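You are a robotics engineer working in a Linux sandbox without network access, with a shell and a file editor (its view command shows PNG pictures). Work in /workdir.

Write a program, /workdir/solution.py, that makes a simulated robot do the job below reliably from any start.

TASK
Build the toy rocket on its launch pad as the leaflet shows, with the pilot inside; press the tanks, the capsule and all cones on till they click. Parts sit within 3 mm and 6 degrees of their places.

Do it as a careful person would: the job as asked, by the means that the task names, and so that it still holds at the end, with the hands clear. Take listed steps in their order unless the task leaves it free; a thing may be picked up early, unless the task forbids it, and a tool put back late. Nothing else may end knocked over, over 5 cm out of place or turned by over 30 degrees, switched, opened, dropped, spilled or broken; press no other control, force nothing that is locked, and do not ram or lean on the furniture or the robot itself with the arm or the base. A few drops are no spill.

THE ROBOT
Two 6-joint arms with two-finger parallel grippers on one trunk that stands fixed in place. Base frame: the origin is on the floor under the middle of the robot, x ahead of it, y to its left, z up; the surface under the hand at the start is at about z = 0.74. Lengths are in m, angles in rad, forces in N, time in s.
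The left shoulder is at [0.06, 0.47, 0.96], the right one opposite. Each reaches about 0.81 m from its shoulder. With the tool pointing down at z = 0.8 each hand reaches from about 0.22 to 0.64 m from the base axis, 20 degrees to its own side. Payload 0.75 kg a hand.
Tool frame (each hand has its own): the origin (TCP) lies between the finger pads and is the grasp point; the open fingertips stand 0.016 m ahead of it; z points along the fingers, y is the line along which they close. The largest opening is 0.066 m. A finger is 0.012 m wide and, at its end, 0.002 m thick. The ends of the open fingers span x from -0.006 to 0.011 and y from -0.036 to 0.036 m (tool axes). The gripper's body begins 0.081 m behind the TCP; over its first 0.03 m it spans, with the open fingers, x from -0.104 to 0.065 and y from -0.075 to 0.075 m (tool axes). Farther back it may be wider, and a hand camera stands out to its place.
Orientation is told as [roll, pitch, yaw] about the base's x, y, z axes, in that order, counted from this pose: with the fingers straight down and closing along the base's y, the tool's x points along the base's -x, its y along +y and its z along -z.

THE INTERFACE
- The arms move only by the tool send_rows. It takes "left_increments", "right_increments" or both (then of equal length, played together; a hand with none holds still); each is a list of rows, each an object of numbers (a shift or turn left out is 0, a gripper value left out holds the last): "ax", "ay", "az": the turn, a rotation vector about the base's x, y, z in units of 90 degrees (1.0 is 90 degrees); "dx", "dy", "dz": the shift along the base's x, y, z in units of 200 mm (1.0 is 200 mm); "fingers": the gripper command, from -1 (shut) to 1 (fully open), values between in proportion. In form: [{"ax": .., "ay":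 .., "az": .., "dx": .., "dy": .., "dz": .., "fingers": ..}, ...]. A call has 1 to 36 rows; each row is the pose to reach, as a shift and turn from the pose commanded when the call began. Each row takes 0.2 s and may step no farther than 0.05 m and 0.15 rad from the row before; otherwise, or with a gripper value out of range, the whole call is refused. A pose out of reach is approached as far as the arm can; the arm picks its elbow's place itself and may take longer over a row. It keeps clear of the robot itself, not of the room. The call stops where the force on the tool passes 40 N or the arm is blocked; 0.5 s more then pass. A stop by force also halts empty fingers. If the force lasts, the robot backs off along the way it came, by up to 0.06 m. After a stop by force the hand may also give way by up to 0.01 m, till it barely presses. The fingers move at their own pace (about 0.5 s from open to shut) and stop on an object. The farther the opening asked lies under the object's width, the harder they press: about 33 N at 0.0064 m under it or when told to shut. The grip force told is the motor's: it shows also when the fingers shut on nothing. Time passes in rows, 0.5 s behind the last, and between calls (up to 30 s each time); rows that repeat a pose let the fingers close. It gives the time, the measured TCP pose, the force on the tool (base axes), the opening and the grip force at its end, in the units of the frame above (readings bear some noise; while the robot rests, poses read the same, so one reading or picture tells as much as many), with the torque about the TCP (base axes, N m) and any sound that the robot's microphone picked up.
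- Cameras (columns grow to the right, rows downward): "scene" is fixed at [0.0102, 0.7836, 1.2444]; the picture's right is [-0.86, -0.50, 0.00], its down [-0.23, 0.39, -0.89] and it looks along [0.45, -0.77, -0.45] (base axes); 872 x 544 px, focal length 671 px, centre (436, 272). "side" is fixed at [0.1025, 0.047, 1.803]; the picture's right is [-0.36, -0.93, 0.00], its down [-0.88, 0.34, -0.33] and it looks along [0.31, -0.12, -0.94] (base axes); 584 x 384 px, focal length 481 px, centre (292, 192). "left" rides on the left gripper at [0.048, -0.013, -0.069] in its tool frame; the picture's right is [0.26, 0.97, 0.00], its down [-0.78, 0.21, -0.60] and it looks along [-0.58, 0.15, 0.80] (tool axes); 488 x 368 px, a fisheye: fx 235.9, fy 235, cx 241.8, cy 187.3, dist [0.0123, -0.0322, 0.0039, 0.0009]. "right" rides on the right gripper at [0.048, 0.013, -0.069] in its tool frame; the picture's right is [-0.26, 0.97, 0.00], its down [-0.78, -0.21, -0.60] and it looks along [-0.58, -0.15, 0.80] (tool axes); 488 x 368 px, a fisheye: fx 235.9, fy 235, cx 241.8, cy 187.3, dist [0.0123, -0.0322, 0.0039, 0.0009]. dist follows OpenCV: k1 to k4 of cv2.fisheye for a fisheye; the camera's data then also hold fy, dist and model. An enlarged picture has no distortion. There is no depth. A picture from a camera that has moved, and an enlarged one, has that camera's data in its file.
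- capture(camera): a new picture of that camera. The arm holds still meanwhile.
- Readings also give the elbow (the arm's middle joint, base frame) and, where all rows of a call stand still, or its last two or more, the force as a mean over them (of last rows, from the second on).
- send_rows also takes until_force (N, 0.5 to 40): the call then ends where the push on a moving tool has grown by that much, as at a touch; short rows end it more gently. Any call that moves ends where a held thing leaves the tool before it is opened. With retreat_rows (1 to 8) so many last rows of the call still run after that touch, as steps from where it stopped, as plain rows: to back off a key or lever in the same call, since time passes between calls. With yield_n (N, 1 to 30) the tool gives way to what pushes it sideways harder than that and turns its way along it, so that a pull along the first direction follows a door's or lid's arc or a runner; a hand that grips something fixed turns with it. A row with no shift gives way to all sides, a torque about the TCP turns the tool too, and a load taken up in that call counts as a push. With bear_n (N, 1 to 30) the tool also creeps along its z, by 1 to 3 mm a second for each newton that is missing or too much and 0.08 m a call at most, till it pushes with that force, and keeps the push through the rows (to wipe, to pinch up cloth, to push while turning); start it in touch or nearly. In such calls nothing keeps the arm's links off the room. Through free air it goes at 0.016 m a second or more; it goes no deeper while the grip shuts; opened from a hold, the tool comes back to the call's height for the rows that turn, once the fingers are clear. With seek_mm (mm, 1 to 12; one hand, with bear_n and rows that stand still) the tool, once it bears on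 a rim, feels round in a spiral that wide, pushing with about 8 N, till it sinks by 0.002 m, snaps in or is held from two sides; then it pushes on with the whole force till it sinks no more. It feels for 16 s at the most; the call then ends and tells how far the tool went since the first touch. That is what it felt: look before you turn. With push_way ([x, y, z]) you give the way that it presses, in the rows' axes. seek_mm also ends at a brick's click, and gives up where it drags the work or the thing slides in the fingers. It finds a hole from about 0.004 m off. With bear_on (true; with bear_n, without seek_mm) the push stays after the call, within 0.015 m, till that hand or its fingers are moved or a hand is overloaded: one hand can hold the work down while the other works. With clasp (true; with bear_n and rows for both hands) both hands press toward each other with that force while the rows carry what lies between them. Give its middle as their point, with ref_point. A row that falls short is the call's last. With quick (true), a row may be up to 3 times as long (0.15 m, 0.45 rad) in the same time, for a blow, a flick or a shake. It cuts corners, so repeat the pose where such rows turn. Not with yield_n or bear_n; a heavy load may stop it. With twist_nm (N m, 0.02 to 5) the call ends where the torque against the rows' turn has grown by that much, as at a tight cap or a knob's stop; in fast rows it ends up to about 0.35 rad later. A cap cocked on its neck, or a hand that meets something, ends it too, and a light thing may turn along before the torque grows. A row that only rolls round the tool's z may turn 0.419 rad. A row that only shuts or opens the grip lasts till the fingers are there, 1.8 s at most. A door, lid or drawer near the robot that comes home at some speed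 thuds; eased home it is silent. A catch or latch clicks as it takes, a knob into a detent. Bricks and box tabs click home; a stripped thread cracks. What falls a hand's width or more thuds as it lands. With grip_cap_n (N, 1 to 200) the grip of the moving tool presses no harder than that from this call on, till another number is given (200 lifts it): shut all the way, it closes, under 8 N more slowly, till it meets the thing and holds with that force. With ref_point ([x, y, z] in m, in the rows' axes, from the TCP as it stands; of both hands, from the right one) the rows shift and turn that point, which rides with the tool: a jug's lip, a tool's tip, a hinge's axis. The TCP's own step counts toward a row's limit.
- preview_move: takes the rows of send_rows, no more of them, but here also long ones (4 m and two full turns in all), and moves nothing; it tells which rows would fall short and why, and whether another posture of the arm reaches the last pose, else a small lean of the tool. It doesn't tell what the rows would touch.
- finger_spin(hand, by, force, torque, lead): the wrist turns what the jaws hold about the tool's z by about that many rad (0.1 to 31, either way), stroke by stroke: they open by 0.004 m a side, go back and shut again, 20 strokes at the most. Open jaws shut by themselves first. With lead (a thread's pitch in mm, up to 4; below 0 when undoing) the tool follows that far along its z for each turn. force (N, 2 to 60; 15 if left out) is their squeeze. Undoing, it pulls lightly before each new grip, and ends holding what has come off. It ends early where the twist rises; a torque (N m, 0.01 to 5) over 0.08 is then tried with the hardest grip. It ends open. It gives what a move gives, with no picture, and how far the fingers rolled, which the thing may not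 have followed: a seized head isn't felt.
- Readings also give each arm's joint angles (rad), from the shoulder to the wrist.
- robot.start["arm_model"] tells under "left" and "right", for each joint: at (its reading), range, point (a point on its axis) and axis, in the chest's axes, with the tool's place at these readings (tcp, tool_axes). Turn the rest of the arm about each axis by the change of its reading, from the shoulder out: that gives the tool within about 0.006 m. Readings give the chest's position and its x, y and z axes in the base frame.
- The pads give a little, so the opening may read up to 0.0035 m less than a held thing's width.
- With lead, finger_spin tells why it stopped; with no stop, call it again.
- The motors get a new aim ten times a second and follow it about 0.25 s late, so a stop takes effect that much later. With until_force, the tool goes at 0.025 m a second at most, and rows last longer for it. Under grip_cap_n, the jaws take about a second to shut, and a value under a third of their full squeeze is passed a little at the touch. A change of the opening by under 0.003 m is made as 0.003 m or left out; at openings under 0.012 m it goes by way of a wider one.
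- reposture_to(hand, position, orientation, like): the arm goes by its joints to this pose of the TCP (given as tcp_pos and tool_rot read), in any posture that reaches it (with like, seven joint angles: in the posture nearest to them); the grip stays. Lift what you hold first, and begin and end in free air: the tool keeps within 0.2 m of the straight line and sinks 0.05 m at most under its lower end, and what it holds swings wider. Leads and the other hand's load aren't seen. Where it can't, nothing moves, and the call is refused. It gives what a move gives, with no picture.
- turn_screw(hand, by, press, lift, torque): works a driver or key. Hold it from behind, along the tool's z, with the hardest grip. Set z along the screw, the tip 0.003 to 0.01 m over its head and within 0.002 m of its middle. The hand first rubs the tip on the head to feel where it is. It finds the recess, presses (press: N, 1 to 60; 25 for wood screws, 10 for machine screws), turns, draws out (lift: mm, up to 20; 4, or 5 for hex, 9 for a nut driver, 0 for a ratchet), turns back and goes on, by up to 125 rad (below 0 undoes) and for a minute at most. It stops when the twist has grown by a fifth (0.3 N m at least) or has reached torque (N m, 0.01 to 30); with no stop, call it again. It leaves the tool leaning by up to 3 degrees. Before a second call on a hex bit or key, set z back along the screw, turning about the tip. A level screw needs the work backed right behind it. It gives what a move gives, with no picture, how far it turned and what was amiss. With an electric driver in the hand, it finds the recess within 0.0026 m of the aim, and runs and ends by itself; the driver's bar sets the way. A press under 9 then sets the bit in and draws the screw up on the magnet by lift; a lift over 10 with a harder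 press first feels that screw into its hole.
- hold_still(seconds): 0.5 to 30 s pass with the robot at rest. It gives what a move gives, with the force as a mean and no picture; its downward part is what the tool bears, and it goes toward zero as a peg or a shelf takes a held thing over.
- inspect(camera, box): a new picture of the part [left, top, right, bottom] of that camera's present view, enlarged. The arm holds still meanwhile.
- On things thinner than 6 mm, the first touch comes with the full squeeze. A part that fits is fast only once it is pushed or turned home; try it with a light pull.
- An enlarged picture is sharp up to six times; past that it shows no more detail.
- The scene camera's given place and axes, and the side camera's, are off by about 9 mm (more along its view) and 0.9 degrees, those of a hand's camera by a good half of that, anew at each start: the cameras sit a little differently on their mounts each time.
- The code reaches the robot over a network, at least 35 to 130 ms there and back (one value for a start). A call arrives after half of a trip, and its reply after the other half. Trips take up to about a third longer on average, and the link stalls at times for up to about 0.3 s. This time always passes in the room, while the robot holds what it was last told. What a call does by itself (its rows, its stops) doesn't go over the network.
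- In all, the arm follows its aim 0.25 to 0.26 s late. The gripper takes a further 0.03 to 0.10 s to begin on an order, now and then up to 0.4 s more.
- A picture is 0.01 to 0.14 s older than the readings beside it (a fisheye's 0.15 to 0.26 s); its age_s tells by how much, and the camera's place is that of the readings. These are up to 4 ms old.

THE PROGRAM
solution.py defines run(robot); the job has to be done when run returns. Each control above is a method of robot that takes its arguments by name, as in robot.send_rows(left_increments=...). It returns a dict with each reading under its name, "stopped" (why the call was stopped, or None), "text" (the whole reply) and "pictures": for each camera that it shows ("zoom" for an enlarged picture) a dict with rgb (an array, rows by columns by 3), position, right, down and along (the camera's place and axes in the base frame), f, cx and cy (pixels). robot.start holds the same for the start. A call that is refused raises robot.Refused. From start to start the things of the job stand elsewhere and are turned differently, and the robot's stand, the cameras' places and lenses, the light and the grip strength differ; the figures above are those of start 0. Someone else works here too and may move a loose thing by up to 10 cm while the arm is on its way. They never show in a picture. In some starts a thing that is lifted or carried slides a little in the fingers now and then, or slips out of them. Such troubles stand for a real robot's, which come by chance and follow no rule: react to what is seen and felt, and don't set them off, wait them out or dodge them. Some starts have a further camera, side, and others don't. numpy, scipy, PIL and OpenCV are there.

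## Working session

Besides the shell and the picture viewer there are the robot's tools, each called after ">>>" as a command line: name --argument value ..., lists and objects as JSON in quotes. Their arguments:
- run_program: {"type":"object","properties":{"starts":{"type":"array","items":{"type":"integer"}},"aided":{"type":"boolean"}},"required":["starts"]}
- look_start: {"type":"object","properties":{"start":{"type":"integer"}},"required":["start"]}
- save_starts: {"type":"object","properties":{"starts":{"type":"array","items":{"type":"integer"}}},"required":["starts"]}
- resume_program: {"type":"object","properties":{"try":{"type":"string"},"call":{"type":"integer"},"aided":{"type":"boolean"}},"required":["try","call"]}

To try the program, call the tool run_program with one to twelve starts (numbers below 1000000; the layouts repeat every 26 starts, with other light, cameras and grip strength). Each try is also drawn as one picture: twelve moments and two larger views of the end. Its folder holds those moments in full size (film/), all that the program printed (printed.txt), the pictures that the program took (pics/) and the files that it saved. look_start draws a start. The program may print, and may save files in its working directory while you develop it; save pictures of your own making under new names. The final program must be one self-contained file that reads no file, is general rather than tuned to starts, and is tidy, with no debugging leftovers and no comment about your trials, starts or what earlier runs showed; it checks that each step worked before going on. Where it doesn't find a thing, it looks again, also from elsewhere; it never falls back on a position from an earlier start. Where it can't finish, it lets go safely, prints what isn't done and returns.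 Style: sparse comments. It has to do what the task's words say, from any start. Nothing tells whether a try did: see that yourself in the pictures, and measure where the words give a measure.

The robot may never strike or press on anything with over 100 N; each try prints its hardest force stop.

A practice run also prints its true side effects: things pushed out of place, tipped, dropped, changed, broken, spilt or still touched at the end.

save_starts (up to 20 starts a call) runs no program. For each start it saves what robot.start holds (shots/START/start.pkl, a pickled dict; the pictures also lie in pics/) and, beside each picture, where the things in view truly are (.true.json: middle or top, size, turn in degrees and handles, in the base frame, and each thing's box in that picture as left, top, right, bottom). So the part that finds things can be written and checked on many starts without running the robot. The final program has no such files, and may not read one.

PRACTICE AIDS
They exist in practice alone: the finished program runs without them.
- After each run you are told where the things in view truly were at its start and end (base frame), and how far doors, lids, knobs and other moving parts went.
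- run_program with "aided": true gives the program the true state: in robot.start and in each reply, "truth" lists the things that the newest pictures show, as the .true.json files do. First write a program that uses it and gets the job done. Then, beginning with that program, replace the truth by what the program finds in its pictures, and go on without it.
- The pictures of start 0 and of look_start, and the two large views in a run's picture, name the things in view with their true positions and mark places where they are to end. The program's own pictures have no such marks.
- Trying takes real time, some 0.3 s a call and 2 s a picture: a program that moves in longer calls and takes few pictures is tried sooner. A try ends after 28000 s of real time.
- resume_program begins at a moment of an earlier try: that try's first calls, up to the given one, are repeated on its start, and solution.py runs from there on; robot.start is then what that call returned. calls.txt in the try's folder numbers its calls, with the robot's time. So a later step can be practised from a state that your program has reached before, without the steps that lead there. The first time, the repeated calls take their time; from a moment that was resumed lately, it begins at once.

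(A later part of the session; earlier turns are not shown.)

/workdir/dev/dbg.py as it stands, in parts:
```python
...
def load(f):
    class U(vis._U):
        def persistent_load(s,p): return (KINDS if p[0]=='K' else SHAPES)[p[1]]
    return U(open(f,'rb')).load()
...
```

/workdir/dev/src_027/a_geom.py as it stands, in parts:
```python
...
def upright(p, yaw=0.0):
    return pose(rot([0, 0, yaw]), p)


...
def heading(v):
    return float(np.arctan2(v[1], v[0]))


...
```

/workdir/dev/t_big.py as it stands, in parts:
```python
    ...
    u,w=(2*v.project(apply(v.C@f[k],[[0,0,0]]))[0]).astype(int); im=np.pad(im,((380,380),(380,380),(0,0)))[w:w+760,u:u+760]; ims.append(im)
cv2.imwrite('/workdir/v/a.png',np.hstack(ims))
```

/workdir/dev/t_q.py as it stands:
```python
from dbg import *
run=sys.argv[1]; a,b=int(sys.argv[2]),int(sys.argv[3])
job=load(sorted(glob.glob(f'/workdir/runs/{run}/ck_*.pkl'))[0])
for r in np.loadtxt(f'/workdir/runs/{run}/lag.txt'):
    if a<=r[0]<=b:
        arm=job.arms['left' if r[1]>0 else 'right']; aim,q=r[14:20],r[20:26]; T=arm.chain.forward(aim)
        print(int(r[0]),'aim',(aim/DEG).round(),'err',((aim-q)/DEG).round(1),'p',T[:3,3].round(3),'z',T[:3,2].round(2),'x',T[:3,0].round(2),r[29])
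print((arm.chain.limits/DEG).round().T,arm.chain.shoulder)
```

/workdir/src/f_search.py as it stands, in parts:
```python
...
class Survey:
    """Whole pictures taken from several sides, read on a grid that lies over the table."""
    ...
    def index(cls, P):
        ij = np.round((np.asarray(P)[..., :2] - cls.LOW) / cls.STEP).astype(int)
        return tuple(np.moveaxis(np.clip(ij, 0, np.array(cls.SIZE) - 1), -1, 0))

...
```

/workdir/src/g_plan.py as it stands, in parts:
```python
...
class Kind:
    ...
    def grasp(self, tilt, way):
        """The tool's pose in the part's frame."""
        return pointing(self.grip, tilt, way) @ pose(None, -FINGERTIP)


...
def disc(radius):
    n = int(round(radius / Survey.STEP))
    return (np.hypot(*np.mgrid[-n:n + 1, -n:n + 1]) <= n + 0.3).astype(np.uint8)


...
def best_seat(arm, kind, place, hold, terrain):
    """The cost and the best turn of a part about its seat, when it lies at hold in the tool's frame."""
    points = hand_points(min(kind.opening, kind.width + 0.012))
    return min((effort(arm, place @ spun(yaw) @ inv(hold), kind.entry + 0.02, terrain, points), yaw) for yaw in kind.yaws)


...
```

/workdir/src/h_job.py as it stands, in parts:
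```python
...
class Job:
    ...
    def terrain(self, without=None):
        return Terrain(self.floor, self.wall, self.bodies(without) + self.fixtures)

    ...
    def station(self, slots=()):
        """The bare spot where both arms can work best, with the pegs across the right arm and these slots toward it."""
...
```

```bash
cd /workdir; cat src/d_vision.py; cat dev/main.py dev/wrap.py dev/dbg.py; cat build.py
```

```text
# ---------------------------------------------------------------- pictures and model fitting

def ramp(x, lo, hi):
    return np.clip((x - lo) / (hi - lo), 0, 1)


def colour_maps(rgb):
    """For each colour of the kit, how well each pixel agrees with it (0 to 1)."""
    top, low = rgb.max(2), rgb.min(2)
    sat = (top - low) / (top + 10)
    hue = cv2.cvtColor(rgb, cv2.COLOR_RGB2HSV)[..., 0]

    def tint(middle, half, soft, least):
        return ramp(np.abs(wrap(hue - middle, 360)), half + soft, half) * ramp(sat, least - 0.15, least)

    pale = ramp(sat, 0.42, 0.25)
    black = np.maximum(ramp(top, 45, 25), ramp(top, 130, 60) * pale)
    red = np.maximum(tint(0, 10, 7, 0.5), tint(2, 9, 4, 0.24) * ramp(top, 80, 120))
    return np.stack([np.ones_like(top), tint(50, 9, 6, 0.35), tint(18, 8, 6, 0.62), red,
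                     tint(225, 20, 15, 0.42), tint(125, 40, 15, 0.42), pale * ramp(top, 35, 70),
                     pale * ramp(top, 235, 200), black, tint(30, 8, 7, 0.35) * ramp(sat, 0.85, 0.7), black], 2)


class View:
    """A picture with its lens. Poses handed to it are in the camera's frame."""

    def __init__(self, picture, gain=1.0):
        self.picture = picture
        self.rgb = cv2.GaussianBlur(picture["rgb"].astype(np.float32), (0, 0), 0.7) * np.float32(gain)
        self.size = np.array(self.rgb.shape[1::-1])
        self.f = np.array([picture["f"], picture.get("fy", picture["f"])])
        self.centre = np.array([picture["cx"], picture["cy"]]) - 0.5
        self.dist = picture.get("dist")
        self.colours = (255 * colour_maps(self.rgb)).astype(np.uint8)
        self.told = pose(ortho(np.array([picture[k] for k in ("right", "down", "along")]).T), picture["position"])

    def bend(self, t):
        return t * np.polyval(np.r_[self.dist[::-1], 1], t * t)

    def project(self, P):
        if self.dist is None:
            return P[:, :2] / np.maximum(P[:, 2:], 1e-4) * self.f + self.centre
        r = np.hypot(P[:, 0], P[:, 1]) + 1e-12
        return P[:, :2] * (self.bend(np.minimum(np.arctan2(r, P[:, 2]), 1.6)) / r)[:, None] * self.f + self.centre

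    def rays(self, uv):
        xy = (np.asarray(uv, float) - self.centre) / self.f
        if self.dist is None:
            return unit(np.c_[xy, np.ones(len(xy))])
        r = np.linalg.norm(xy, axis=1) + 1e-12
        table = np.linspace(0, 1.6, 400)
        t = np.interp(r, self.bend(table), table)
        return np.c_[xy * (np.sin(t) / r)[:, None], np.cos(t)]

    def inside(self, uv, margin=0):
        good = ((uv >= margin) & (uv <= self.size - 1 - margin)).all(-1)
        if self.dist is not None:
            good &= np.linalg.norm(uv - self.centre, axis=-1) < 1.02 * self.f[0] - margin
        return good

    def sample(self, uv):
        uv = uv.astype(np.float32)
        return cv2.remap(self.rgb, uv[..., 0], uv[..., 1], cv2.INTER_LINEAR, borderMode=cv2.BORDER_REPLICATE)

    def agrees(self, uv, colour, beside):
        """How well these pixels show a colour; the unknown background is taken to differ from a hue beside it."""
        u, v = np.moveaxis(np.clip(np.round(uv), 0, self.size - 1).astype(int), -1, 0)
        behind = (colour == NOTHING) & (beside <= GREEN)
        return self.colours[v, u, colour] / 255 - 0.7 * behind * self.colours[v, u, beside] / 255

    def tint(self, colour):
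        return self.colours[..., colour] / np.float32(255)


def cast(bodies, rays):
    """Distance, colour and number of the first of the (shape, pose) bodies on each ray."""
    depth, colour, which = np.full(len(rays), np.inf), np.zeros(len(rays), int), np.full(len(rays), -1)
    for k, (shape, T) in enumerate(bodies):
        t, c = shape.cast(-T[:3, 3] @ T[:3, :3], rays @ T[:3, :3])
        nearer = t < depth
        depth[nearer], colour[nearer], which[nearer] = t[nearer], c[nearer], k
    return depth, colour, which


class Outline:
    """The edge points of a body that a view should show, with the colours on their two sides."""

    def __init__(self, view, shape, T, others=(), pixels=7.0):
        self.view = view
        middle = apply(T, shape.middle)
        near = view.project(np.array([middle, middle + norm(middle) * 0.01 * unit(np.cross(middle, [0, 1, 0.1]))]))
        self.scale = max(norm(near[1] - near[0]), 0.5) / (norm(middle) * 0.01)
        self.step = max(pixels / self.scale, shape.radius / 70)
        P, D = shape.edges(-T[:3, 3] @ T[:3, :3], self.step)
        X = apply(T, P)
        uv = view.project(X)
        tangent = view.project(X + 1e-5 * D @ T[:3, :3].T) - uv
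        i = np.flatnonzero(view.inside(uv, 4) & (X[:, 2] > 0.005)
                           & (np.linalg.norm(tangent, axis=1) > 0.25e-5 * self.scale))
        normal = unit(tangent[i])[:, ::-1] * [1, -1]
        rays = view.rays(np.vstack([uv[i] + s * normal for s in (-0.3, 0.3, -2.5, 2.5)]))
        depth, colour, which = (a.reshape(4, -1) for a in cast([(shape, T), *others], rays))
        behind = depth[:2] - np.linalg.norm(X[i], axis=1)
        slack = 0.25 * MM + 1.2 / self.scale
        seen = behind.max(0) > -slack
        self.rim = (which[0] == 0) != (which[1] == 0)
        seen &= ~((colour[2:] == FINGER).any(0) & (colour[2:] == BLACK).any(0))
        self.index = i[seen]
        self.points, self.uv, self.normal = P[self.index], uv[self.index], normal[seen]
        self.sides, self.rim = colour[2:, seen], self.rim[seen]
        self.strong = (self.sides[0] != self.sides[1])
        self.weight = np.where(self.strong, 1.0, 0.4)
        alike = (self.normal @ self.normal.T) ** 2 @ self.weight / max(self.weight.sum(), 1)
        self.weight *= np.clip(0.5 / (alike + 1e-6), 1, 4)

    def scan(self, reach):
        """For each point and each whole offset along its normal: edge strength and likeness."""
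        view = self.view
        s = np.arange(-reach - 3, reach + 4)
        uv = self.uv[:, None] + s[None, :, None] * self.normal[:, None]
        across = 1.5 * (self.normal[:, ::-1] * [1, -1])[:, None]
        rgb = (view.sample(uv - across) + view.sample(uv) + view.sample(uv + across)) / 3
        slope = np.linalg.norm(rgb[:, 2:] - rgb[:, :-2], axis=2)
        contrast = (slope / (rgb[:, 1:-1].mean(2) + 40))[:, 2:-2]
        a, b = self.sides[..., None]
        fits = view.agrees(uv[:, :-6], a, b) * view.agrees(uv[:, 6:], b, a)
        likeness = contrast ** 2 / (contrast ** 2 + 0.12 ** 2) * (0.1 + 0.9 * fits) * view.inside(uv[:, 3:-3], 1)
        return slope[:, 1:-1], likeness

    def candidates(self, reach):
        """The sub-pixel offsets of the edges near each point, with their likeness."""
        slope, likeness = self.scan(reach)
        a, b, c = slope[:, :-2], slope[:, 1:-1], slope[:, 2:]
        peak = (b > a) & (b >= c)
        offset = np.arange(-reach, reach + 1) + np.where(peak, 0.5 * (a - c) / np.minimum(a - 2 * b + c, -1e-6), 0)
        return offset, likeness * peak * (b / (b.max(1, keepdims=True) + 1e-6)) ** 0.3

    def offsets(self, T):
        """How far the points have moved along their normals at pose T, and the rates of that."""
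        X = apply(T, self.points)
        uv = self.view.project(X)
        rate = np.stack([((self.view.project(X + 1e-6 * e) - uv) * self.normal).sum(1) for e in np.eye(3)], 1) * 1e6
        return ((uv - self.uv) * self.normal).sum(1), np.c_[rate, np.cross(X - T[:3, 3], rate)]


def blend(offset, likeness, moved, sigma):
    """The likely edge offset from each point and how much to trust it."""
    d = offset - moved[:, None]
    w = likeness * np.exp(-0.5 * (d / sigma) ** 2)
    total = w.sum(1)
    return (w * d).sum(1) / (total + 1e-9), total / (total + 0.15)


def spread(T, shift, tilt, spin, axis=None):
    """The stiffness of a belief in pose T: its uncertainty in place, across its axis and about it."""
    axis = T[:3, 2] if axis is None else axis
    K = np.zeros((6, 6))
    K[:3, :3] = np.eye(3) / shift ** 2
    K[3:, 3:] = np.eye(3) / tilt ** 2 + np.outer(axis, axis) * (spin ** -2 - tilt ** -2)
    return K


class Fit:
    """A body's pose refined against its edges in views (view, frame to camera, other bodies)."""

    def __init__(self, shape, T, views, belief, stiffness, reaches=(16, 8, 4, 3)):
        self.info = stiffness
        for reach in reaches:
            sets = []
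            for view, C, others in views:
                line = Outline(view, shape, C @ T, [(s, C @ P) for s, P in others], 7.0 if reach > 4 else 5.0)
                if len(line.points) >= 5:
                    sets.append((line, C, *line.candidates(reach)))
            for sigma in np.geomspace(reach * 0.5, max(0.7, reach * 0.15), 5):
                H, g = stiffness.copy(), stiffness @ gap(belief, T)
                for line, C, offset, likeness in sets:
                    moved, J = line.offsets(C @ T)
                    J = np.c_[J[:, :3] @ C[:3, :3], J[:, 3:] @ C[:3, :3]]
                    error, trust = blend(offset, likeness, moved, sigma)
                    w = trust * line.weight / (1.5 * sigma) ** 2
                    H += J.T @ (J * w[:, None])
                    g += J.T @ (w * error)
                T = nudged(T, np.linalg.solve(H, g))
                self.info = H
        self.T = T
        self.points = np.vstack([np.zeros((0, 3))] + [s[0].points for s in sets])
        self.weight = np.concatenate([[]] + [s[0].weight for s in sets])
        self.strong = np.concatenate([[]] + [s[0].strong for s in sets]) > 0
        self.trust = np.concatenate([[]] + [blend(offset, likeness, line.offsets(C @ T)[0], 1.0)[1]
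                                            for line, C, offset, likeness in sets])
        self.count, self.score = self.weight.sum(), self.share(self.weight > 0)

    def share(self, chosen):
        """How well the chosen edge points are borne out by the pictures."""
        return float(self.weight[chosen] @ self.trust[chosen] / max(self.weight[chosen].sum(), 10))


def best_shifts(view, shape, T, others, reach, count=1):
    """The turns of the line of sight, within reach (rad), at which a body best fits the picture."""
    line = Outline(view, shape, T, others)
    if line.strong.sum() < 8:
        return []
    middle = apply(T, shape.middle)
    pixels = reach * norm(middle) * line.scale
    size = shape.radius * line.scale
    cell = max(1.0, min(size / 25, 6.0), pixels / 45)
    small = cv2.resize(view.rgb, None, fx=1 / cell, fy=1 / cell, interpolation=cv2.INTER_AREA)
    tints = np.dstack([cv2.resize(view.tint(k), small.shape[1::-1], interpolation=cv2.INTER_AREA)
                       for k in range(view.colours.shape[2])])
    n = int(np.ceil(pixels / cell))
    m = n + 5
    small = np.pad(small, ((m, m), (m, m), (0, 0)), "edge")
    tints = np.pad(tints, ((m, m), (m, m), (0, 0)), constant_values=0.5)
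    total = np.zeros((2 * n + 1, 2 * n + 1), np.float32)
    chosen = np.flatnonzero(line.strong)
    for i in chosen[::len(chosen) // 150 + 1]:
        ends = np.round((line.uv[i] + 0.5) / cell - 0.5 + np.outer([-1.6, 1.6], line.normal[i])).astype(int) + m
        a, b = (np.s_[v - n:v + n + 1, u - n:u + n + 1] for u, v in ends)
        contrast = np.linalg.norm(small[a] - small[b], axis=2) / ((small[a] + small[b]).mean(2) / 2 + 40)
        fits = tints[a][..., line.sides[0, i]] * tints[b][..., line.sides[1, i]]
        total += line.weight[i] * contrast / (contrast + 0.25) * (0.1 + 0.9 * fits)
    y, x = np.mgrid[-n:n + 1, -n:n + 1]
    total = cv2.GaussianBlur(total, (0, 0), 0.8) * (1 - 0.15 * (x * x + y * y) / n ** 2)
    found = []
    for _ in range(count):
        v, u = np.unravel_index(total.argmax(), total.shape)
        uv = view.project(middle[None]) + cell * np.array([u - n, v - n])
        found.append(swing(unit(middle), view.rays(uv)[0]))
        total[np.hypot(x + n - u, y + n - v) < max(3, 0.2 * size / cell)] = 0
    return found

import sys; sys.path.insert(0,'/workdir/dev')
from dbg import *
def run(robot):
    out=sys.stdout; sys.stdout=open('log.txt','w',buffering=1)
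    job,fresh=begin(robot); end='ALL DONE'
    try:
        if fresh:
            job.persist(job.explore)
            print(job.pad.T[:3,3],heading(job.pad.T[:3,0])/DEG,(np.array(job.marks[0].misses())*1e3).round(1))
            print([(p.kind.name,(p.T[:2,3]*1e3).round().astype(int).tolist()) for p in job.loose])
            save(job,'explored')
        if not job.built:
            job.persist(job.move_pad,job.station(),np.pi); print(job.pad.T[:3,3],heading(job.pad.T[:3,0])/DEG); save(job,'pad')
        todo=[(KINDS[n],ss) for n,ss in STEPS for s in ss][len(job.built):]
        for kind,s in todo:
            job.persist(job.add,kind,s); save(job,kind.name)
        job.persist(job.leave)
    except Exception: end=traceback.format_exc(); print(end); end=end[-120:]
    flush(); sys.stdout=out
    print(len(job.built),'built;',sum(l.startswith('Trouble') for l in open('log.txt')),'troubles;',end)
_bg=vis.best_grasp
def bg(arm,kind,T,place,terrain,failed=()):
    c,G=_bg(arm,kind,T,place,terrain,failed)
    if c>12 or G[2,0]>0: print(f'     plan {kind.name} {c:.1f} tilt {-np.arcsin(G[2,0])/DEG:.0f} q {(arm.joints(T@G)/DEG).round()}')
    return c,G
vis.best_grasp=bg
import re,time
class Logged:
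    """dev wrapper: counts calls, prints unusual reply text"""
    STD=re.compile(r'^(clock|left_|right_|chest|(left|right) joints allow|stops so far)')
    def __init__(s,robot,n=0): s.r=robot; s.start=robot.start; s.Refused=robot.Refused; s.n=n; s.t=0; s.quiet=False
    def __getattr__(s,k):
        if k.startswith('__') or k=='r': raise AttributeError(k)
        f=getattr(s.r,k)
        def call(**kw):
            t=time.time(); s.n+=1; r=f(**kw); s.t+=time.time()-t
            if k not in('capture','inspect'):
                x=[l for l in r['text'].split('\n') if l.strip() and not s.STD.match(l)]
                if x: print(f'   [{s.n} {k}]',' | '.join(x)[:300])
            return r
        return call
"""dev only: logging hooks and checkpoints"""
import vis
from vis import *
from wrap import Logged
import traceback,resource
ST={'robot':None,'k':0,'ov':True,'last':{}}
_fit=vis.fit
def fit_(view,shape,T,stiffness,others=(),reaches=(16,8,4,3),start=None):
    f=_fit(view,shape,T,stiffness,others,reaches,start); f.shape=shape; f.others=others
    L=view.__dict__.setdefault('fits',{}); key=id(shape)
    if key not in L or f.score>L[key].score-0.03 or len(reaches)==2: L[key]=f
    return f
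vis.fit=fit_
_look=Arm.look
def flush():
    v=ST.pop('view',None)
    if v is None or not getattr(v,'fits',None) or not ST['ov']: return
    fs=list(v.fits.values()); v.fits={}
    im=draw(v,[(f.shape,v.C@f.T) for f in fs],k=1.5,others=[(v.hand[0],v.C@v.hand[1])])
    cv2.putText(im,f"{v.n} "+' '.join(f'{f.score:.2f}' for f in fs),(5,20),0,0.7,(0,255,255),2)
    os.makedirs('ov',exist_ok=True); cv2.imwrite(f'ov/{v.n:04d}.jpg',im)
    pickle.dump((v.picture|{'rgb':None},v.pose,v.hand[1],v.width,v.arm.gain,[(next((k for k,s in SHAPES.items() if s is f.shape),'rocket'),f.T) for f in fs],[(k.name,T) for k,T in ST['job'].built]),open(f'ov/{v.n:04d}.pkl','wb'))
def look(self,*a,**k):
    flush(); v=_look(self,*a,**k); v.n=self.robot.n; ST['view']=v; return v
Arm.look=look
def save(job,tag):
    robot=ST['robot']; flush()
    keep=[(a.robot,a.lens.colours,a.lens.rgb) for a in job.arms.values()]
    for a in job.arms.values(): a.robot=a.lens.colours=a.lens.rgb=None
    class P(pickle.Pickler):
        def persistent_id(s,o):
            if isinstance(o,Kind): return ('K',o.name)
            if isinstance(o,Shape):
                for k,v in SHAPES.items():
                    if v is o: return ('S',k)
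    P(open(f'ck_{robot.n}.pkl','wb')).dump(job)
    for a,k in zip(job.arms.values(),keep): a.robot,a.lens.colours,a.lens.rgb=k
    print(f'== {tag} call {robot.n} cpu {time.process_time():.0f} wall {time.time()-ST["t0"]:.0f} mem {resource.getrusage(0).ru_maxrss>>10}',flush=True)
def load(f):
    class U(vis._U):
        def persistent_load(s,p): return (KINDS if p[0]=='K' else SHAPES)[p[1]]
    return U(open(f,'rb')).load()
def begin(robot):
    ST['t0']=time.time()
    if 'arm_model' in robot.start and robot.start['clock']==0:
        robot=Logged(robot); job=Job(robot); fresh=True
    else:
        fs=[f for f in glob.glob('/workdir/runs/*/ck_*.pkl') if os.path.getmtime(f)>time.time()-12*3600]
        want=open('/workdir/dev/resume.txt').read().split()
        f=f'/workdir/runs/{want[0]}/ck_{want[1]}.pkl'
        robot=Logged(robot,int(want[1])); job=load(f); fresh=False
        for a in job.arms.values(): a.robot=robot
    ST['robot']=robot; ST['job']=job
    return job,fresh
def reload_view(run,n):
    pic,P,tool,w,gain,fits,built=unpickle(f'/workdir/runs/{run}/ov/{n:04d}.pkl')
    if True:
        fs=sorted(glob.glob(f'/workdir/runs/{run}/pics/*.json'),key=lambda f:norm(np.array(json.load(open(f))['position'])-pic['position'])+abs(json.load(open(f))['f']-pic['f'])); f=[fs[0][:-4]+'png']
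    pic['rgb']=cv2.imread(f[0])[...,::-1].copy(); v=View(pic,gain); v.pose=P; v.C=inv(P); v.hand=(fingers(w),tool); v.width=w
    rocket=Shape(Placed(SHAPES['pad'],np.eye(4)),*(Placed(SHAPES[k],T) for k,T in built))
    return v,dict(fits),rocket

def pack(v): return (v.picture,v.arm.gain,v.pose,v.hand[1],v.width,v.arm.side)
def unpack(p):
    pic,g,P,tool,w,side=p; v=View(pic,g); v.pose=P; v.C=inv(P); v.hand=(fingers(w),tool); v.width=w; v.side=side; return v
_play=Arm.play
def play(self,qs,*a,**k):
    q0=self.q; a0=self.aim
    try: _play(self,qs,*a,**k)
    finally:
        with open('lag.txt','a') as f: print(self.robot.n,self.sign,*np.r_[q0,(qs[-3] if len(qs)>2 else a0),self.aim,self.q,self.force,self.width].round(5),file=f)
Arm.play=play
import glob
head='''"""Builds the toy rocket on its launch pad.

The hand cameras find the parts by fitting their outlines, the pad serves to calibrate the arms, and each
part is lined up with its seat in pictures that show both before it is lowered and pressed home.
"""
'''
s=head+''.join(open(f).read() for f in sorted(glob.glob('/workdir/src/*.py')))
s=''.join(l for l in s.splitlines(True) if not l.rstrip().endswith('# dbg'))
open('/workdir/solution.py','w').write(s); compile(s,'solution.py','exec'); print(len(s.splitlines()),'lines')
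```

```bash
cd /workdir; awk '/^== .*booster/{c++} c>=2' runs/029_start23/log.txt | grep -v "^     plan fin" | head -120 | cut -c1-170
```

```text
== booster call 363 cpu 96 wall 866 mem 256
     plan yoke 48.9 tilt 35 q [ 21.  49.  77.  42.  31. -69.]
     plan yoke 48.9 tilt 35 q [ 21.  49.  77.  42.  31. -69.]
   [364 send_rows] hardest press of base, trunk or arm so far: 41 N
     sight yoke 0.70 [ 2.6  2.3 -0.4  0.3 -0.1  1.2]
     plan yoke 48.7 tilt 35 q [ 21.  49.  76.  43.  32. -70.]
   [366 send_rows] hardest press of base, trunk or arm so far: 41 N
     sight yoke 0.76 [-0.2  0.1  0.2 -0.1 -0.1 -0.1]
   [368 send_rows] hardest press of base, trunk or arm so far: 41 N
   [369 send_rows] hardest press of base, trunk or arm so far: 41 N
   [370 send_rows] hardest press of base, trunk or arm so far: 41 N
       0.80 0.65 [ 1.1 14.9 29.2  0.2  0.2 -5.4] [0.7 2.1 3. ]
   [372 send_rows] hardest press of base, trunk or arm so far: 41 N
       0.75 0.64 [ 5.7 22.  18.3 -0.   0.3 -0. ] [-6.9 -4.5  2.4]
   [374 send_rows] hardest press of base, trunk or arm so far: 41 N
       0.75 0.64 [ 6.3 22.1 18.5  0.3 -0.4  0. ] [-4.8 -4.4  3.4]
   [376 send_rows] hardest press of base, trunk or arm so far: 41 N
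       0.77 0.63 [ 4.3 21.  20.8  0.   0.4 -0.1] [1.1 1.9 2.6]
   [378 send_rows] hardest press of base, trunk or arm so far: 41 N
       0.77 0.65 [ 6.  23.3 18.6  0.2 -0.3  0. ] [-10.8 -10.5   0.3]
   [380 send_rows] hardest press of base, trunk or arm so far: 41 N
       0.76 0.65 [ 4.7 21.8 18.5  0.3 -0.  -0.1] [-1.7 -1.6  3.1]
   [382 send_rows] hardest press of base, trunk or arm so far: 41 N
       0.76 0.62 [ 8.9 22.  18.6  0.6 -0.3  0.2] [-12.  -10.1   0.5]
   [384 send_rows] hardest press of base, trunk or arm so far: 41 N
       0.76 0.64 [ 4.3 22.3 18.6  0.5 -0.  -0.1] [-9.8 -8.3  1. ]
   [386 send_rows] hardest press of base, trunk or arm so far: 41 N
       0.77 0.64 [ 6.1 19.4 20.9  0.1  0.1  0. ] [-8.1 -7.6 -0.2]
     enter
   [388 send_rows] hardest press of base, trunk or arm so far: 41 N
   [389 send_rows] hardest press of base, trunk or arm so far: 41 N
       0.76 0.59 [ 5.8 18.3 18.  -1.7 -0.6  0.1] [7.5 6.4 9. ]
     wiggle
   [391 send_rows] hardest press of base, trunk or arm so far: 41 N
       0.78 0.52 [ 4.1 17.4 17.6 -2.1  0.1  0. ] [ 7.2  7.  10.9]
     wiggle
   [393 send_rows] hardest press of base, trunk or arm so far: 41 N
       0.76 0.45 [ 2.5 15.8 16.8 -2.3  1.4  0.5] [-5.6 -5.2  7.3]
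   [395 send_rows] hardest press of base, trunk or arm so far: 41 N
   [396 send_rows] hardest press of base, trunk or arm so far: 41 N
       0.81 0.66 [ 6.1 24.3 31.3  0.3 -0.6  0.2] [-10.7 -10.   -0.8]
   [398 send_rows] hardest press of base, trunk or arm so far: 41 N
       0.76 0.62 [ 2.7 20.3 18.5  0.6  0.2 -0.4] [-9.6 -8.6  0. ]
   [400 send_rows] hardest press of base, trunk or arm so far: 41 N
       0.77 0.63 [ 4.6 20.1 20.9  0.1 -0.2 -0.1] [-9.8 -7.7  1. ]
   [402 send_rows] hardest press of base, trunk or arm so far: 41 N
       0.77 0.63 [ 5.  19.7 21.5 -0.5  0.1  0.2] [3.1 4.1 1.5]
   [404 send_rows] hardest press of base, trunk or arm so far: 41 N
       0.79 0.63 [ 4.7 18.1 24.3 -0.7  0.1 -0.3] [0.1 1.4 2.1]
   [406 send_rows] hardest press of base, trunk or arm so far: 41 N
       0.77 0.62 [ 5.  20.1 19.5  0.4 -0.1  0. ] [-2.1 -2.   1.7]
   [408 send_rows] hardest press of base, trunk or arm so far: 41 N
       0.79 0.64 [ 6.4 20.3 23.5 -0.3  0.1  0.2] [0.5 0.5 2.2]
   [410 send_rows] hardest press of base, trunk or arm so far: 41 N
       0.74 0.63 [ 6.3 21.4 18.1  0.3  0.1  0.2] [-8.1 -7.7  1.4]
   [412 send_rows] hardest press of base, trunk or arm so far: 41 N
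       0.76 0.64 [ 6.3 21.4 19.8  0.1 -0.3 -0.1] [-9.3 -7.2  0.7]
     enter
   [414 send_rows] hardest press of base, trunk or arm so far: 41 N
   [415 send_rows] hardest press of base, trunk or arm so far: 41 N
       0.76 0.61 [ 5.1 19.  17.8 -1.5 -0.6  0. ] [0.5 1.2 6.6]
     wiggle
   [417 send_rows] hardest press of base, trunk or arm so far: 41 N
       0.77 0.50 [ 3.3 17.7 17.6 -2.5  0.1  0.2] [5.  6.1 9.7]
     wiggle
   [419 send_rows] hardest press of base, trunk or arm so far: 41 N
       0.76 0.44 [ 2.2 15.1 16.6 -2.5  0.9  0.6] [-6.2 -5.5  7.6]
   [421 send_rows] hardest press of base, trunk or arm so far: 41 N
   [422 send_rows] hardest press of base, trunk or arm so far: 41 N
       0.79 0.65 [ 6.4 25.3 26.8  0.9 -0.5 -0.1] [-11.5 -11.   -0.2]
   [424 send_rows] hardest press of base, trunk or arm so far: 41 N
       0.78 0.63 [ 4.6 20.5 22.2 -0.3  0.3 -0.2] [-6.1 -3.4  1.2]
   [426 send_rows] hardest press of base, trunk or arm so far: 41 N
       0.78 0.64 [ 5.6 22.3 21.7 -0.   0.1  0.1] [-5.  -3.6  1.7]
   [428 send_rows] hardest press of base, trunk or arm so far: 41 N
       0.77 0.63 [ 5.2 22.7 20.5  0.1 -0.2  0.1] [-6.2 -5.7 -0.1]
   [430 send_rows] hardest press of base, trunk or arm so far: 41 N
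       0.76 0.64 [ 5.9 22.7 19.6  0.2 -0.1 -0.2] [-10.7 -10.1  -0.1]
   [432 send_rows] hardest press of base, trunk or arm so far: 41 N
       0.78 0.63 [ 4.9 21.  22.  -0.1  0.1 -0.2] [3.6 3.4 2.9]
   [434 send_rows] hardest press of base, trunk or arm so far: 41 N
       0.78 0.64 [ 5.9 20.2 22.3 -0.4  0.2  0.1] [-1.2 -0.1  2.5]
   [436 send_rows] hardest press of base, trunk or arm so far: 41 N
       0.77 0.64 [ 6.2 21.2 21.4 -0.3  0.   0.2] [0.6 2.2 2.3]
   [438 send_rows] hardest press of base, trunk or arm so far: 41 N
       0.78 0.65 [ 5.  22.6 21.8  0.1  0.1 -0.1] [-0.7 -0.2  1.3]
     enter
   [440 send_rows] hardest press of base, trunk or arm so far: 41 N
   [441 send_rows] hardest press of base, trunk or arm so far: 41 N
       0.76 0.57 [ 4.6 19.6 18.2 -1.3 -0.5 -0.3] [7.7 7.8 8.6]
     wiggle
   [443 send_rows] hardest press of base, trunk or arm so far: 41 N
       0.77 0.53 [ 3.2 19.2 17.8 -1.8  0.   0.4] [-8.4 -8.9  7. ]
     wiggle
   [445 send_rows] hardest press of base, trunk or arm so far: 41 N
       0.75 0.47 [ 2.  18.3 17.4 -2.1  0.8  1.2] [-0.6  0.4  7.5]
   [447 send_rows] hardest press of base, trunk or arm so far: 41 N
Trouble: the yoke does not go in.
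   [448 send_rows] hardest press of base, trunk or arm so far: 41 N
   [449 send_rows] hardest press of base, trunk or arm so far: 41 N
   [450 send_rows] hardest press of base, trunk or arm so far: 41 N
       0.81 0.66 [ 5.6 24.2 29.7  0.4 -0.1 -0.1] [-7.3 -5.7  0.6]
   [452 send_rows] hardest press of base, trunk or arm so far: 41 N
       0.75 0.63 [ 4.5 21.8 18.3  0.5 -0.1 -0.3] [-10.8 -10.   -0.6]
   [454 send_rows] hardest press of base, trunk or arm so far: 41 N
       0.75 0.64 [ 6.6 20.5 18.5  0.7 -0.2  0. ] [-7.8 -5.5 -0.3]
   [456 send_rows] hardest press of base, trunk or arm so far: 41 N
       0.77 0.63 [ 5.8 21.  20.9 -0.1 -0.   0.3] [-5.7 -3.4  0.8]
   [458 send_rows] hardest press of base, trunk or arm so far: 41 N
       0.78 0.63 [ 4.7 19.3 22.9 -0.2  0.1 -0.3] [-0.4  0.8  1.4]
   [460 send_rows] hardest press of base, trunk or arm so far: 41 N
       0.74 0.64 [ 6.7 20.3 18.3  0.5 -0.2  0.1] [-7.6 -7.   0.9]
   [462 send_rows] hardest press of base, trunk or arm so far: 41 N
       0.76 0.61 [ 4.7 19.2 18.2  0.2 -0.1  0. ] [-12.1 -10.9   0.6]
   [464 send_rows] hardest press of base, trunk or arm so far: 41 N
       0.78 0.64 [ 5.1 19.8 24.1 -0.5  0.1  0.1] [0.6 2.2 2.8]
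   [466 send_rows] hardest press of base, trunk or arm so far: 41 N
       0.76 0.63 [ 4.8 20.5 18.2  0.4 -0.1 -0.2] [-12.  -10.2  -1.1]
     enter
   [468 send_rows] hardest press of base, trunk or arm so far: 41 N
```

```bash
cd /workdir; for s in 23 25 27; do head -20 runs/029_start$s/log.txt | cut -c1-330; done; ls runs/029_start23 runs/029_start23/film | head -50
```

```text
[0.5764 0.0996 0.7395] 78.91436280593356 [0.3 0.1 0.4 0.4 0.2 0.2 1.3]
[('bell', [525, 546]), ('tail', [465, 414]), ('fuel', [465, 327]), ('oxygen', [638, 542]), ('adapter', [590, 452]), ('capsule', [548, 326]), ('pilot', [631, 395]), ('nose', [623, 333]), ('fin', [512, -226]), ('fin', [457, -106]), ('fin', [458, -226]), ('fin', [509, -104]), ('booster', [635, -85]), ('booster', [638, -284]), ('yok
== explored call 35 cpu 33 wall 171 mem 256
     move 6.6 [-0.147 -0.067  0.   ] 65
     sight pad 0.71 [ 0.1 -0.5 -0.9  0.   0.1  0.1]
     sight pad 0.66 [ 0.1 -0.2 -0.1 -0.1  0.  -0. ]
     sight pad 0.70 [-0.3 -0.3  0.8 -0.   0.2 -0.4]
     move 0.2 [ 0.002 -0.003 -0.   ] 49
     sight pad 0.75 [-0.8 -0.4  0.  -0.5  0.  -0.1]
     sight pad 0.74 [-0.2 -0.1 -0.1  0.  -0.1 -0. ]
     sight pad 0.73 [ 0.5 -0.5  0.1 -0.1  0.1 -0.3]
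[0.4282 0.0397 0.7404] 143.38908358036818
== pad call 55 cpu 35 wall 224 mem 256
     sight bell 0.74 [ 1.6  1.6 -0.5 10.3 -2.   0. ]
     sight bell 0.66 [ 0.1 -0.5 -0.7 -0.3  0.2  0. ]
     sight bell 0.65 [-0.4 -0.1  1.1 -0.   0.1 -0. ]
       0.68 0.66 [ 0.3 -0.1 56.8  0.6 -0.9 -0.2] [ 1.2 -0.5  3.2]
       0.63 0.67 [-1.4 -1.2 45.2  0.1  0.2 -0.2] [-0.8  0.7  2.4]
       0.62 0.65 [ 0.   1.1 44.1 -0.2  0.3  0.4] [ 1.7 -1.7  2.3]
       0.66 0.66 [ 0.4  0.4 48.  -0.  -0.2 -0.1] [ 1.3 -1.   2. ]
[0.5779 0.1053 0.7396] 127.42358726893659 [ 0.4  0.2  2.5  0.3  0.2  1.5 54.9]
[('bell', [455, 507]), ('tail', [488, 422]), ('fuel', [477, 335]), ('oxygen', [605, 558]), ('adapter', [571, 411]), ('capsule', [561, 324]), ('pilot', [628, 445]), ('nose', [625, 331]), ('fin', [478, -203]), ('fin', [530, -201]), ('fin', [473, -84]), ('fin', [523, -82]), ('booster', [651, -59]), ('booster', [659, -259]), ('yoke'
== explored call 37 cpu 37 wall 187 mem 255
     move 1.4 [-0.137 -0.051  0.   ] 17
     sight pad 0.76 [-0.6 -0.1 -1.5 -0.   0.1  0.1]
     sight pad 0.68 [-0.4 -0.1  0.3  0.1 -0.  -0. ]
     sight pad 0.74 [-0.  -0.1  0.7 -0.   0.   0.2]
[0.4391 0.0583 0.7403] 144.30517752292516
== pad call 47 cpu 38 wall 222 mem 255
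     sight bell 0.69 [-1.5  0.3  0.7 -0.   0.1  0. ]
     sight bell 0.70 [ 0.6 -0.   0.9 -0.2  0.   0. ]
       0.72 0.67 [ 0.1 -2.1 55.6  0.5 -0.4 -0.1] [0.1 1.5 1.6]
       0.66 0.61 [-0.7  0.9 46.2  0.7 -0.   0. ] [ 1.7 -1.2  3.5]
       0.67 0.62 [-0.3  0.3 46.1 -0.4  0.2  0.3] [ 0.9 -0.4  2.7]
     enter
       0.66 0.67 [-0.1 -0.3 34.7 -1.6  0.6  0.3] [ 0.  -0.3  2.3]
     down
       0.61 0.59 [ 0.4 -0.2  0.2 -1.2  0.4 -0.1] [ 1.6 -1.2  6.6]
     check [ 0.6  0.4 -0.3 -0.1  0.1 -0. ] 0.67 0.68
== bell call 74 cpu 42 wall 266 mem 255
[0.6011 0.0311 0.7393] 97.06357776379281 [0.2 0.1 0.2 0.7 0.3 3.  0.4]
[('bell', [655, 418]), ('tail', [459, 290]), ('fuel', [470, 203]), ('oxygen', [536, 428]), ('adapter', [542, 301]), ('capsule', [553, 213]), ('pilot', [558, 363]), ('nose', [629, 267]), ('fin', [461, -158]), ('fin', [450, -280]), ('fin', [503, -284]), ('fin', [514, -165]), ('booster', [643, -159]), ('booster', [624, -359]), ('yo
== explored call 34 cpu 33 wall 180 mem 248
     move 57.6 [-0.175 -0.037  0.   ] 45
     sight pad 0.71 [ 0.3 -1.5 -0.4  0.1 -0.1  0.2]
     sight pad 0.73 [ 0.7 -0.2 -0.  -0.  -0.1 -0. ]
     sight pad 0.73 [-0.1 -0.2  0.1  0.   0.  -0. ]
     sight pad 0.72 [-0.6  0.3 -0.  -0.   0.   0. ]
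     sight pad 0.71 [-1.3  0.7 -0.4  0.1  0.  -0. ]
     sight pad 0.71 [-0.2 -0.4 -4.1  0.2  0.3 -0.1]
     sight pad 0.70 [ 1.  -0.   4.5 -0.2 -0.2  0. ]
     sight pad 0.69 [-0.1 -0.5 -1.7  0.   0.  -0.1]
Trouble: the fingers did not close on the pad.
     move 59.2 [-0.175 -0.035  0.   ] 45
     sight pad 0.71 [ 3.8 -1.9  1.6 -0.1 -0.1  0.3]
     sight pad 0.72 [-1.8  0.4 -3.   0.1  0.3 -0.2]
     sight pad 0.71 [ 0.7 -0.1  2.8 -0.2 -0.3  0.1]
     sight pad 0.70 [ 0.9 -0.5 -0.1  0.  -0.   0. ]
     sight pad 0.69 [ 0.6 -0.3  0.3  0.1  0.   0. ]
     sight pad 0.69 [0.  0.1 0.1 0.  0.  0. ]
runs/029_start23:
calls.txt
ck_114.pkl
ck_146.pkl
ck_175.pkl
ck_237.pkl
ck_267.pkl
ck_291.pkl
ck_330.pkl
ck_35.pkl
ck_363.pkl
ck_55.pkl
ck_86.pkl
film
film.png
lag.txt
log.txt
ov
pics
printed.txt
solution.py

runs/029_start23/film:
00_0s.png
01_28s.png
02_113s.png
03_147s.png
04_187s.png
05_264s.png
06_331s.png
07_461s.png
08_571s.png
09_705s.png
10_981s.png
11_1046s.png
```

```bash
cd /workdir/dev; cat > t_free.py <<'E'
import sys; from dbg import *
ims=[]
for run in sys.argv[1:]:
    f=sorted(glob.glob(f'/workdir/runs/{run}/ck_*.pkl'),key=lambda f:int(f.split('_')[-1][:-4]))[0]
    job=load(f)
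    t=job.terrain(job.pad).height
    im=np.zeros((*Survey.SIZE,3),np.uint8); im[job.free]=(150,150,150); im[t>TABLE+.001]=(40,90,140); im[t>TABLE+.02]=(0,0,200); im[t>TABLE+.11]=(90,0,90)
    room=job.free&(t<=TABLE+.001); room=cv2.erode(room.astype(np.uint8),disc(.084))>0; im[room]=(0,200,0)
    for p,c in((job.pad.T[:3,3],(0,255,255)),(job.station()[:3,3],(255,255,255)),(np.r_[STATION,0],(255,0,0))):
        i,j=Survey.index(p); cv2.circle(im,(int(j),int(i)),3,c,-1); 
        if c[0]!=255 or c[1]==255: cv2.circle(im,(int(j),int(i)),27,c,1)
    im=np.ascontiguousarray(im[::-1,::-1][30:]); cv2.putText(im,run,(5,15),0,.5,(255,255,255)); ims.append(im)
    print(run,job.pad.T[:2,3].round(3),job.station()[:2,3].round(3))
while len(ims)%3: ims.append(ims[0]*0)
cv2.imwrite('/workdir/v/a.png',np.vstack([np.hstack(ims[k:k+3]) for k in range(0,len(ims),3)]))
E
python t_free.py 029_start23 029_start25 029_start27 029_start17 029_start13 029_start0 029_start9 029_start32 029_start34
```

```text
029_start23 [0.576 0.1  ] [0.429 0.033]
029_start25 [0.578 0.105] [0.441 0.054]
029_start27 [0.601 0.031] [ 0.426 -0.006]
029_start17 [ 0.48  -0.036] [ 0.39  -0.021]
029_start13 [ 0.46  -0.022] [ 0.39  -0.021]
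029_start0 [ 0.462 -0.068] [ 0.39  -0.021]
029_start9 [ 0.55  -0.031] [ 0.393 -0.021]
029_start32 [0.56  0.001] [ 0.39  -0.021]
029_start34 [0.524 0.007] [ 0.432 -0.021]
```

View /workdir/v/a.png

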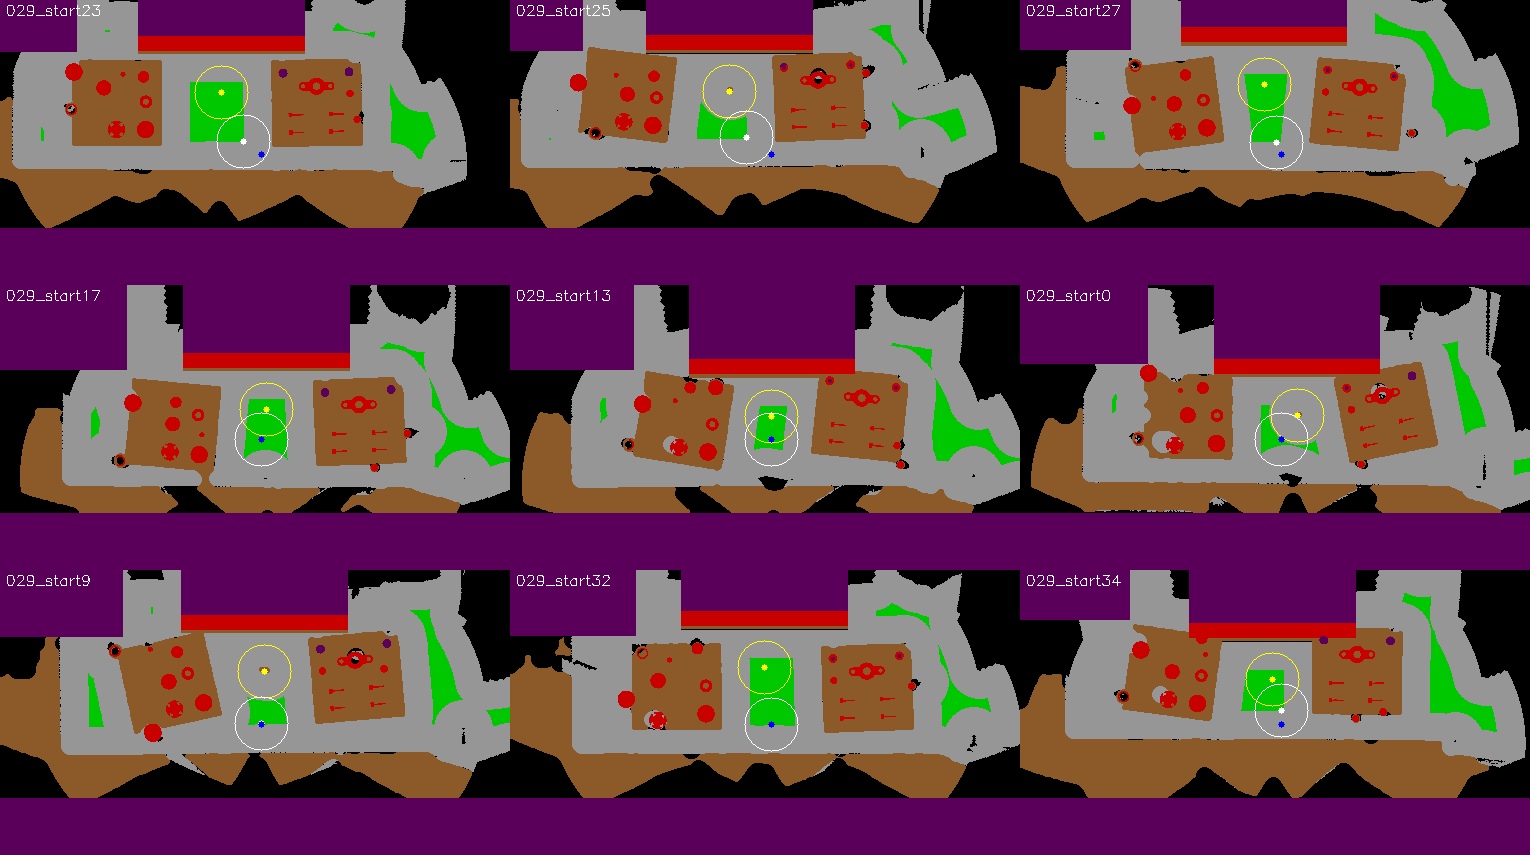

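```bash
cd /workdir; ls shots | head -40
```

```text
0
1
10
11
12
13
14
15
16
17
18
19
2
20
21
22
23
24
25
26
27
28
29
3
30
31
32
33
34
35
36
37
38
39
4
5
6
7
8
9
```

```bash
cd /workdir/dev; cat > t_head.py <<'E'
import sys; from dbg import *
run=sys.argv[1]
f=sorted(glob.glob(f'/workdir/runs/{run}/ck_*.pkl'),key=lambda f:int(f.split('_')[-1][:-4]))[1]
job=load(f); arm=job.arms['right']; spot=job.pad.T[:3,3].copy(); h0=heading(arm.chain.shoulder-spot)
print(spot, arm.chain.hand, arm.chain.stretch)
allb=[(KINDS[n],s) for n,ss in STEPS for s in ss]
def putting(kind,place,terr):
    return min((best_seat(arm,kind,place,inv(kind.grasp(t*DEG,w)),terr)[0],t) for t in range(0,50,7) for w in (kind.ways if not kind.round else kind.ways[:1]))
for a in range(0,91,15):
    out=[]
    job.pad.T=upright(spot,h0+a*DEG-45*DEG); job.built=allb[:2]
    out.append(('fin',putting(KINDS['fin'],job.pad.T@allb[2][1],job.terrain())))
    job.pad.T=upright(spot,h0+a*DEG)
    for k in (7,8,9,10,11):
        job.built=allb[:k]; out.append((allb[k][0].name,putting(allb[k][0],job.pad.T@allb[k][1],job.terrain())))
    print(a,' '.join(f'{n} {c:.1f}/{t}' for n,(c,t) in out))
E
python t_head.py 029_start25; python t_head.py 029_start0; cd ..; grep -n -A12 "== fuel" runs/029_start23/log.txt | cut -c1-250; cd dev; python t_q.py 029_start23 292 302
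```

```text
[0.4391 0.0583 0.7403] 0.19974631410867136 0.5937765826689092
0 fin 18.1/28 booster 0.3/28 booster 2.5/49 yoke 4.5/35 cone 1.1/28 cone 4.2/42
15 fin 18.0/28 booster 0.2/28 booster 2.6/49 yoke 4.6/35 cone 1.2/28 cone 3.1/49
30 fin 19.3/35 booster 0.3/28 booster 3.3/49 yoke 4.7/42 cone 1.1/28 cone 2.4/42
45 fin 22.0/49 booster 0.7/35 booster 2.7/49 yoke 4.7/42 cone 1.3/35 cone 2.2/42
60 fin 40.0/49 booster 0.8/35 booster 2.4/49 yoke 4.9/42 cone 1.5/42 cone 1.7/49
75 fin 64.7/21 booster 1.0/35 booster 1.8/49 yoke 7.2/49 cone 1.7/42 cone 2.1/42
90 fin 96.3/14 booster 1.2/42 booster 1.3/42 yoke 24.0/49 cone 1.9/49 cone 2.7/49
[ 0.3879 -0.0248  0.7401] 0.1997380784928102 0.5937010986754929
0 fin 11.2/21 booster 0.0/0 booster 0.3/21 yoke 2.7/14 cone 1.0/0 cone 1.1/21
15 fin 19.9/21 booster 0.0/0 booster 0.3/21 yoke 2.7/14 cone 1.0/0 cone 1.1/21
30 fin 10.5/35 booster 0.1/0 booster 0.5/21 yoke 2.7/14 cone 1.0/7 cone 1.1/21
45 fin 11.5/21 booster 0.3/7 booster 0.6/21 yoke 2.7/14 cone 1.0/7 cone 1.1/21
60 fin 10.5/49 booster 0.6/14 booster 0.8/21 yoke 3.3/14 cone 1.1/7 cone 1.2/21
75 fin 16.2/28 booster 0.7/14 booster 0.8/14 yoke 3.9/42 cone 1.4/28 cone 1.2/14
90 fin 16.5/21 booster 0.9/14 booster 0.9/14 yoke 3.9/28 cone 1.3/14 cone 1.5/21
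142:== fuel call 291 cpu 80 wall 720 mem 256
143-     sight booster 0.69 [ 3.8 -0.2 -2.9  0.   0.   0. ]
144-     sight booster 0.71 [ 0.1 -0.   0.3  0.   0.   0. ]
145-   [297 send_rows] the right upper arm leant on something, up to 36 N | hardest press of base, trunk or arm so far: 36 N
146-     sight booster 0.72 [ 1.2  0.2 -1.5  0.1  0.1  0. ]
147-   [299 send_rows] the right upper arm leant on something, up to 41 N | hardest press of base, trunk or arm so far: 41 N | stopped in row 7 (right hand): the arm was blocked (upper arm on something outside); the commanded pose is now the measured
148-Trouble: the right arm stopped in row 7 (right hand): the arm was blocked (upper arm on something outside); the commanded pose is now the measured one.
149-   [300 send_rows] the right upper arm leant on something, up to 15 N | hardest press of base, trunk or arm so far: 41 N
150-   [301 reposture_to] hardest press of base, trunk or arm so far: 41 N
151-   [302 send_rows] hardest press of base, trunk or arm so far: 41 N
152-     sight booster 0.73 [-0.7 -3.1  1.3 -0.3 -0.2  0. ]
153-   [304 send_rows] hardest press of base, trunk or arm so far: 41 N
154-     sight booster 0.75 [-0.3  0.2 -0.2  0.   0.1 -0. ]
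292 aim [-34. -20. 117.   5.  74. -36.] err [ 0.5 -0.3 -0.   0.1 -0.6 -0.1] p [0.302 0.328 1.029] z [ 0.17 -0.02 -0.98] x [-0.98 -0.03 -0.17] 0.0659
293 aim [ 11.  34.  75.  28.  41. -47.] err [-0.3 -0.3 -0.3  0.2 -0.3 -0.1] p [ 0.643 -0.29   0.923] z [ 0.46  0.41 -0.79] x [-0.59 -0.53 -0.61] 0.034
295 aim [ 11.  35.  73.  28.  41. -47.] err [-0.3 -0.1 -1.  -0.1  0.2  0.1] p [ 0.648 -0.29   0.918] z [ 0.46  0.41 -0.79] x [-0.59 -0.53 -0.61] 0.034
297 aim [ 11.  38.  75.  30.  37. -50.] err [-0.8  1.5 -0.1  0.3 -0.2 -0.2] p [ 0.649 -0.291  0.881] z [ 0.46  0.4  -0.79] x [-0.59 -0.53 -0.61] 0.034
299 aim [ 13.  37.  75.  30.  37. -50.] err [0. 0. 0. 0. 0. 0.] p [ 0.646 -0.277  0.896] z [ 0.46  0.41 -0.78] x [-0.56 -0.54 -0.62] 0.034
300 aim [ 13.  35.  73.  28.  41. -47.] err [ 0.1 -1.2 -0.5 -0.7  0.2  0.7] p [ 0.646 -0.277  0.928] z [ 0.46  0.42 -0.78] x [-0.56 -0.54 -0.62] 0.034
302 aim [ 24.  37.  70. -29.  45.  57.] err [-0.3 -0.7 -0.2 -0.3 -0.2  0.4] p [ 0.646 -0.28   0.915] z [ 0.58 -0.11 -0.8 ] x [-0.77  0.25 -0.59] 0.034
[[-175. -104.    2. -175. -105. -175.]
 [ 175.   70.  178.  175.  126.  175.]] [ 0.06 -0.47  0.96]
```

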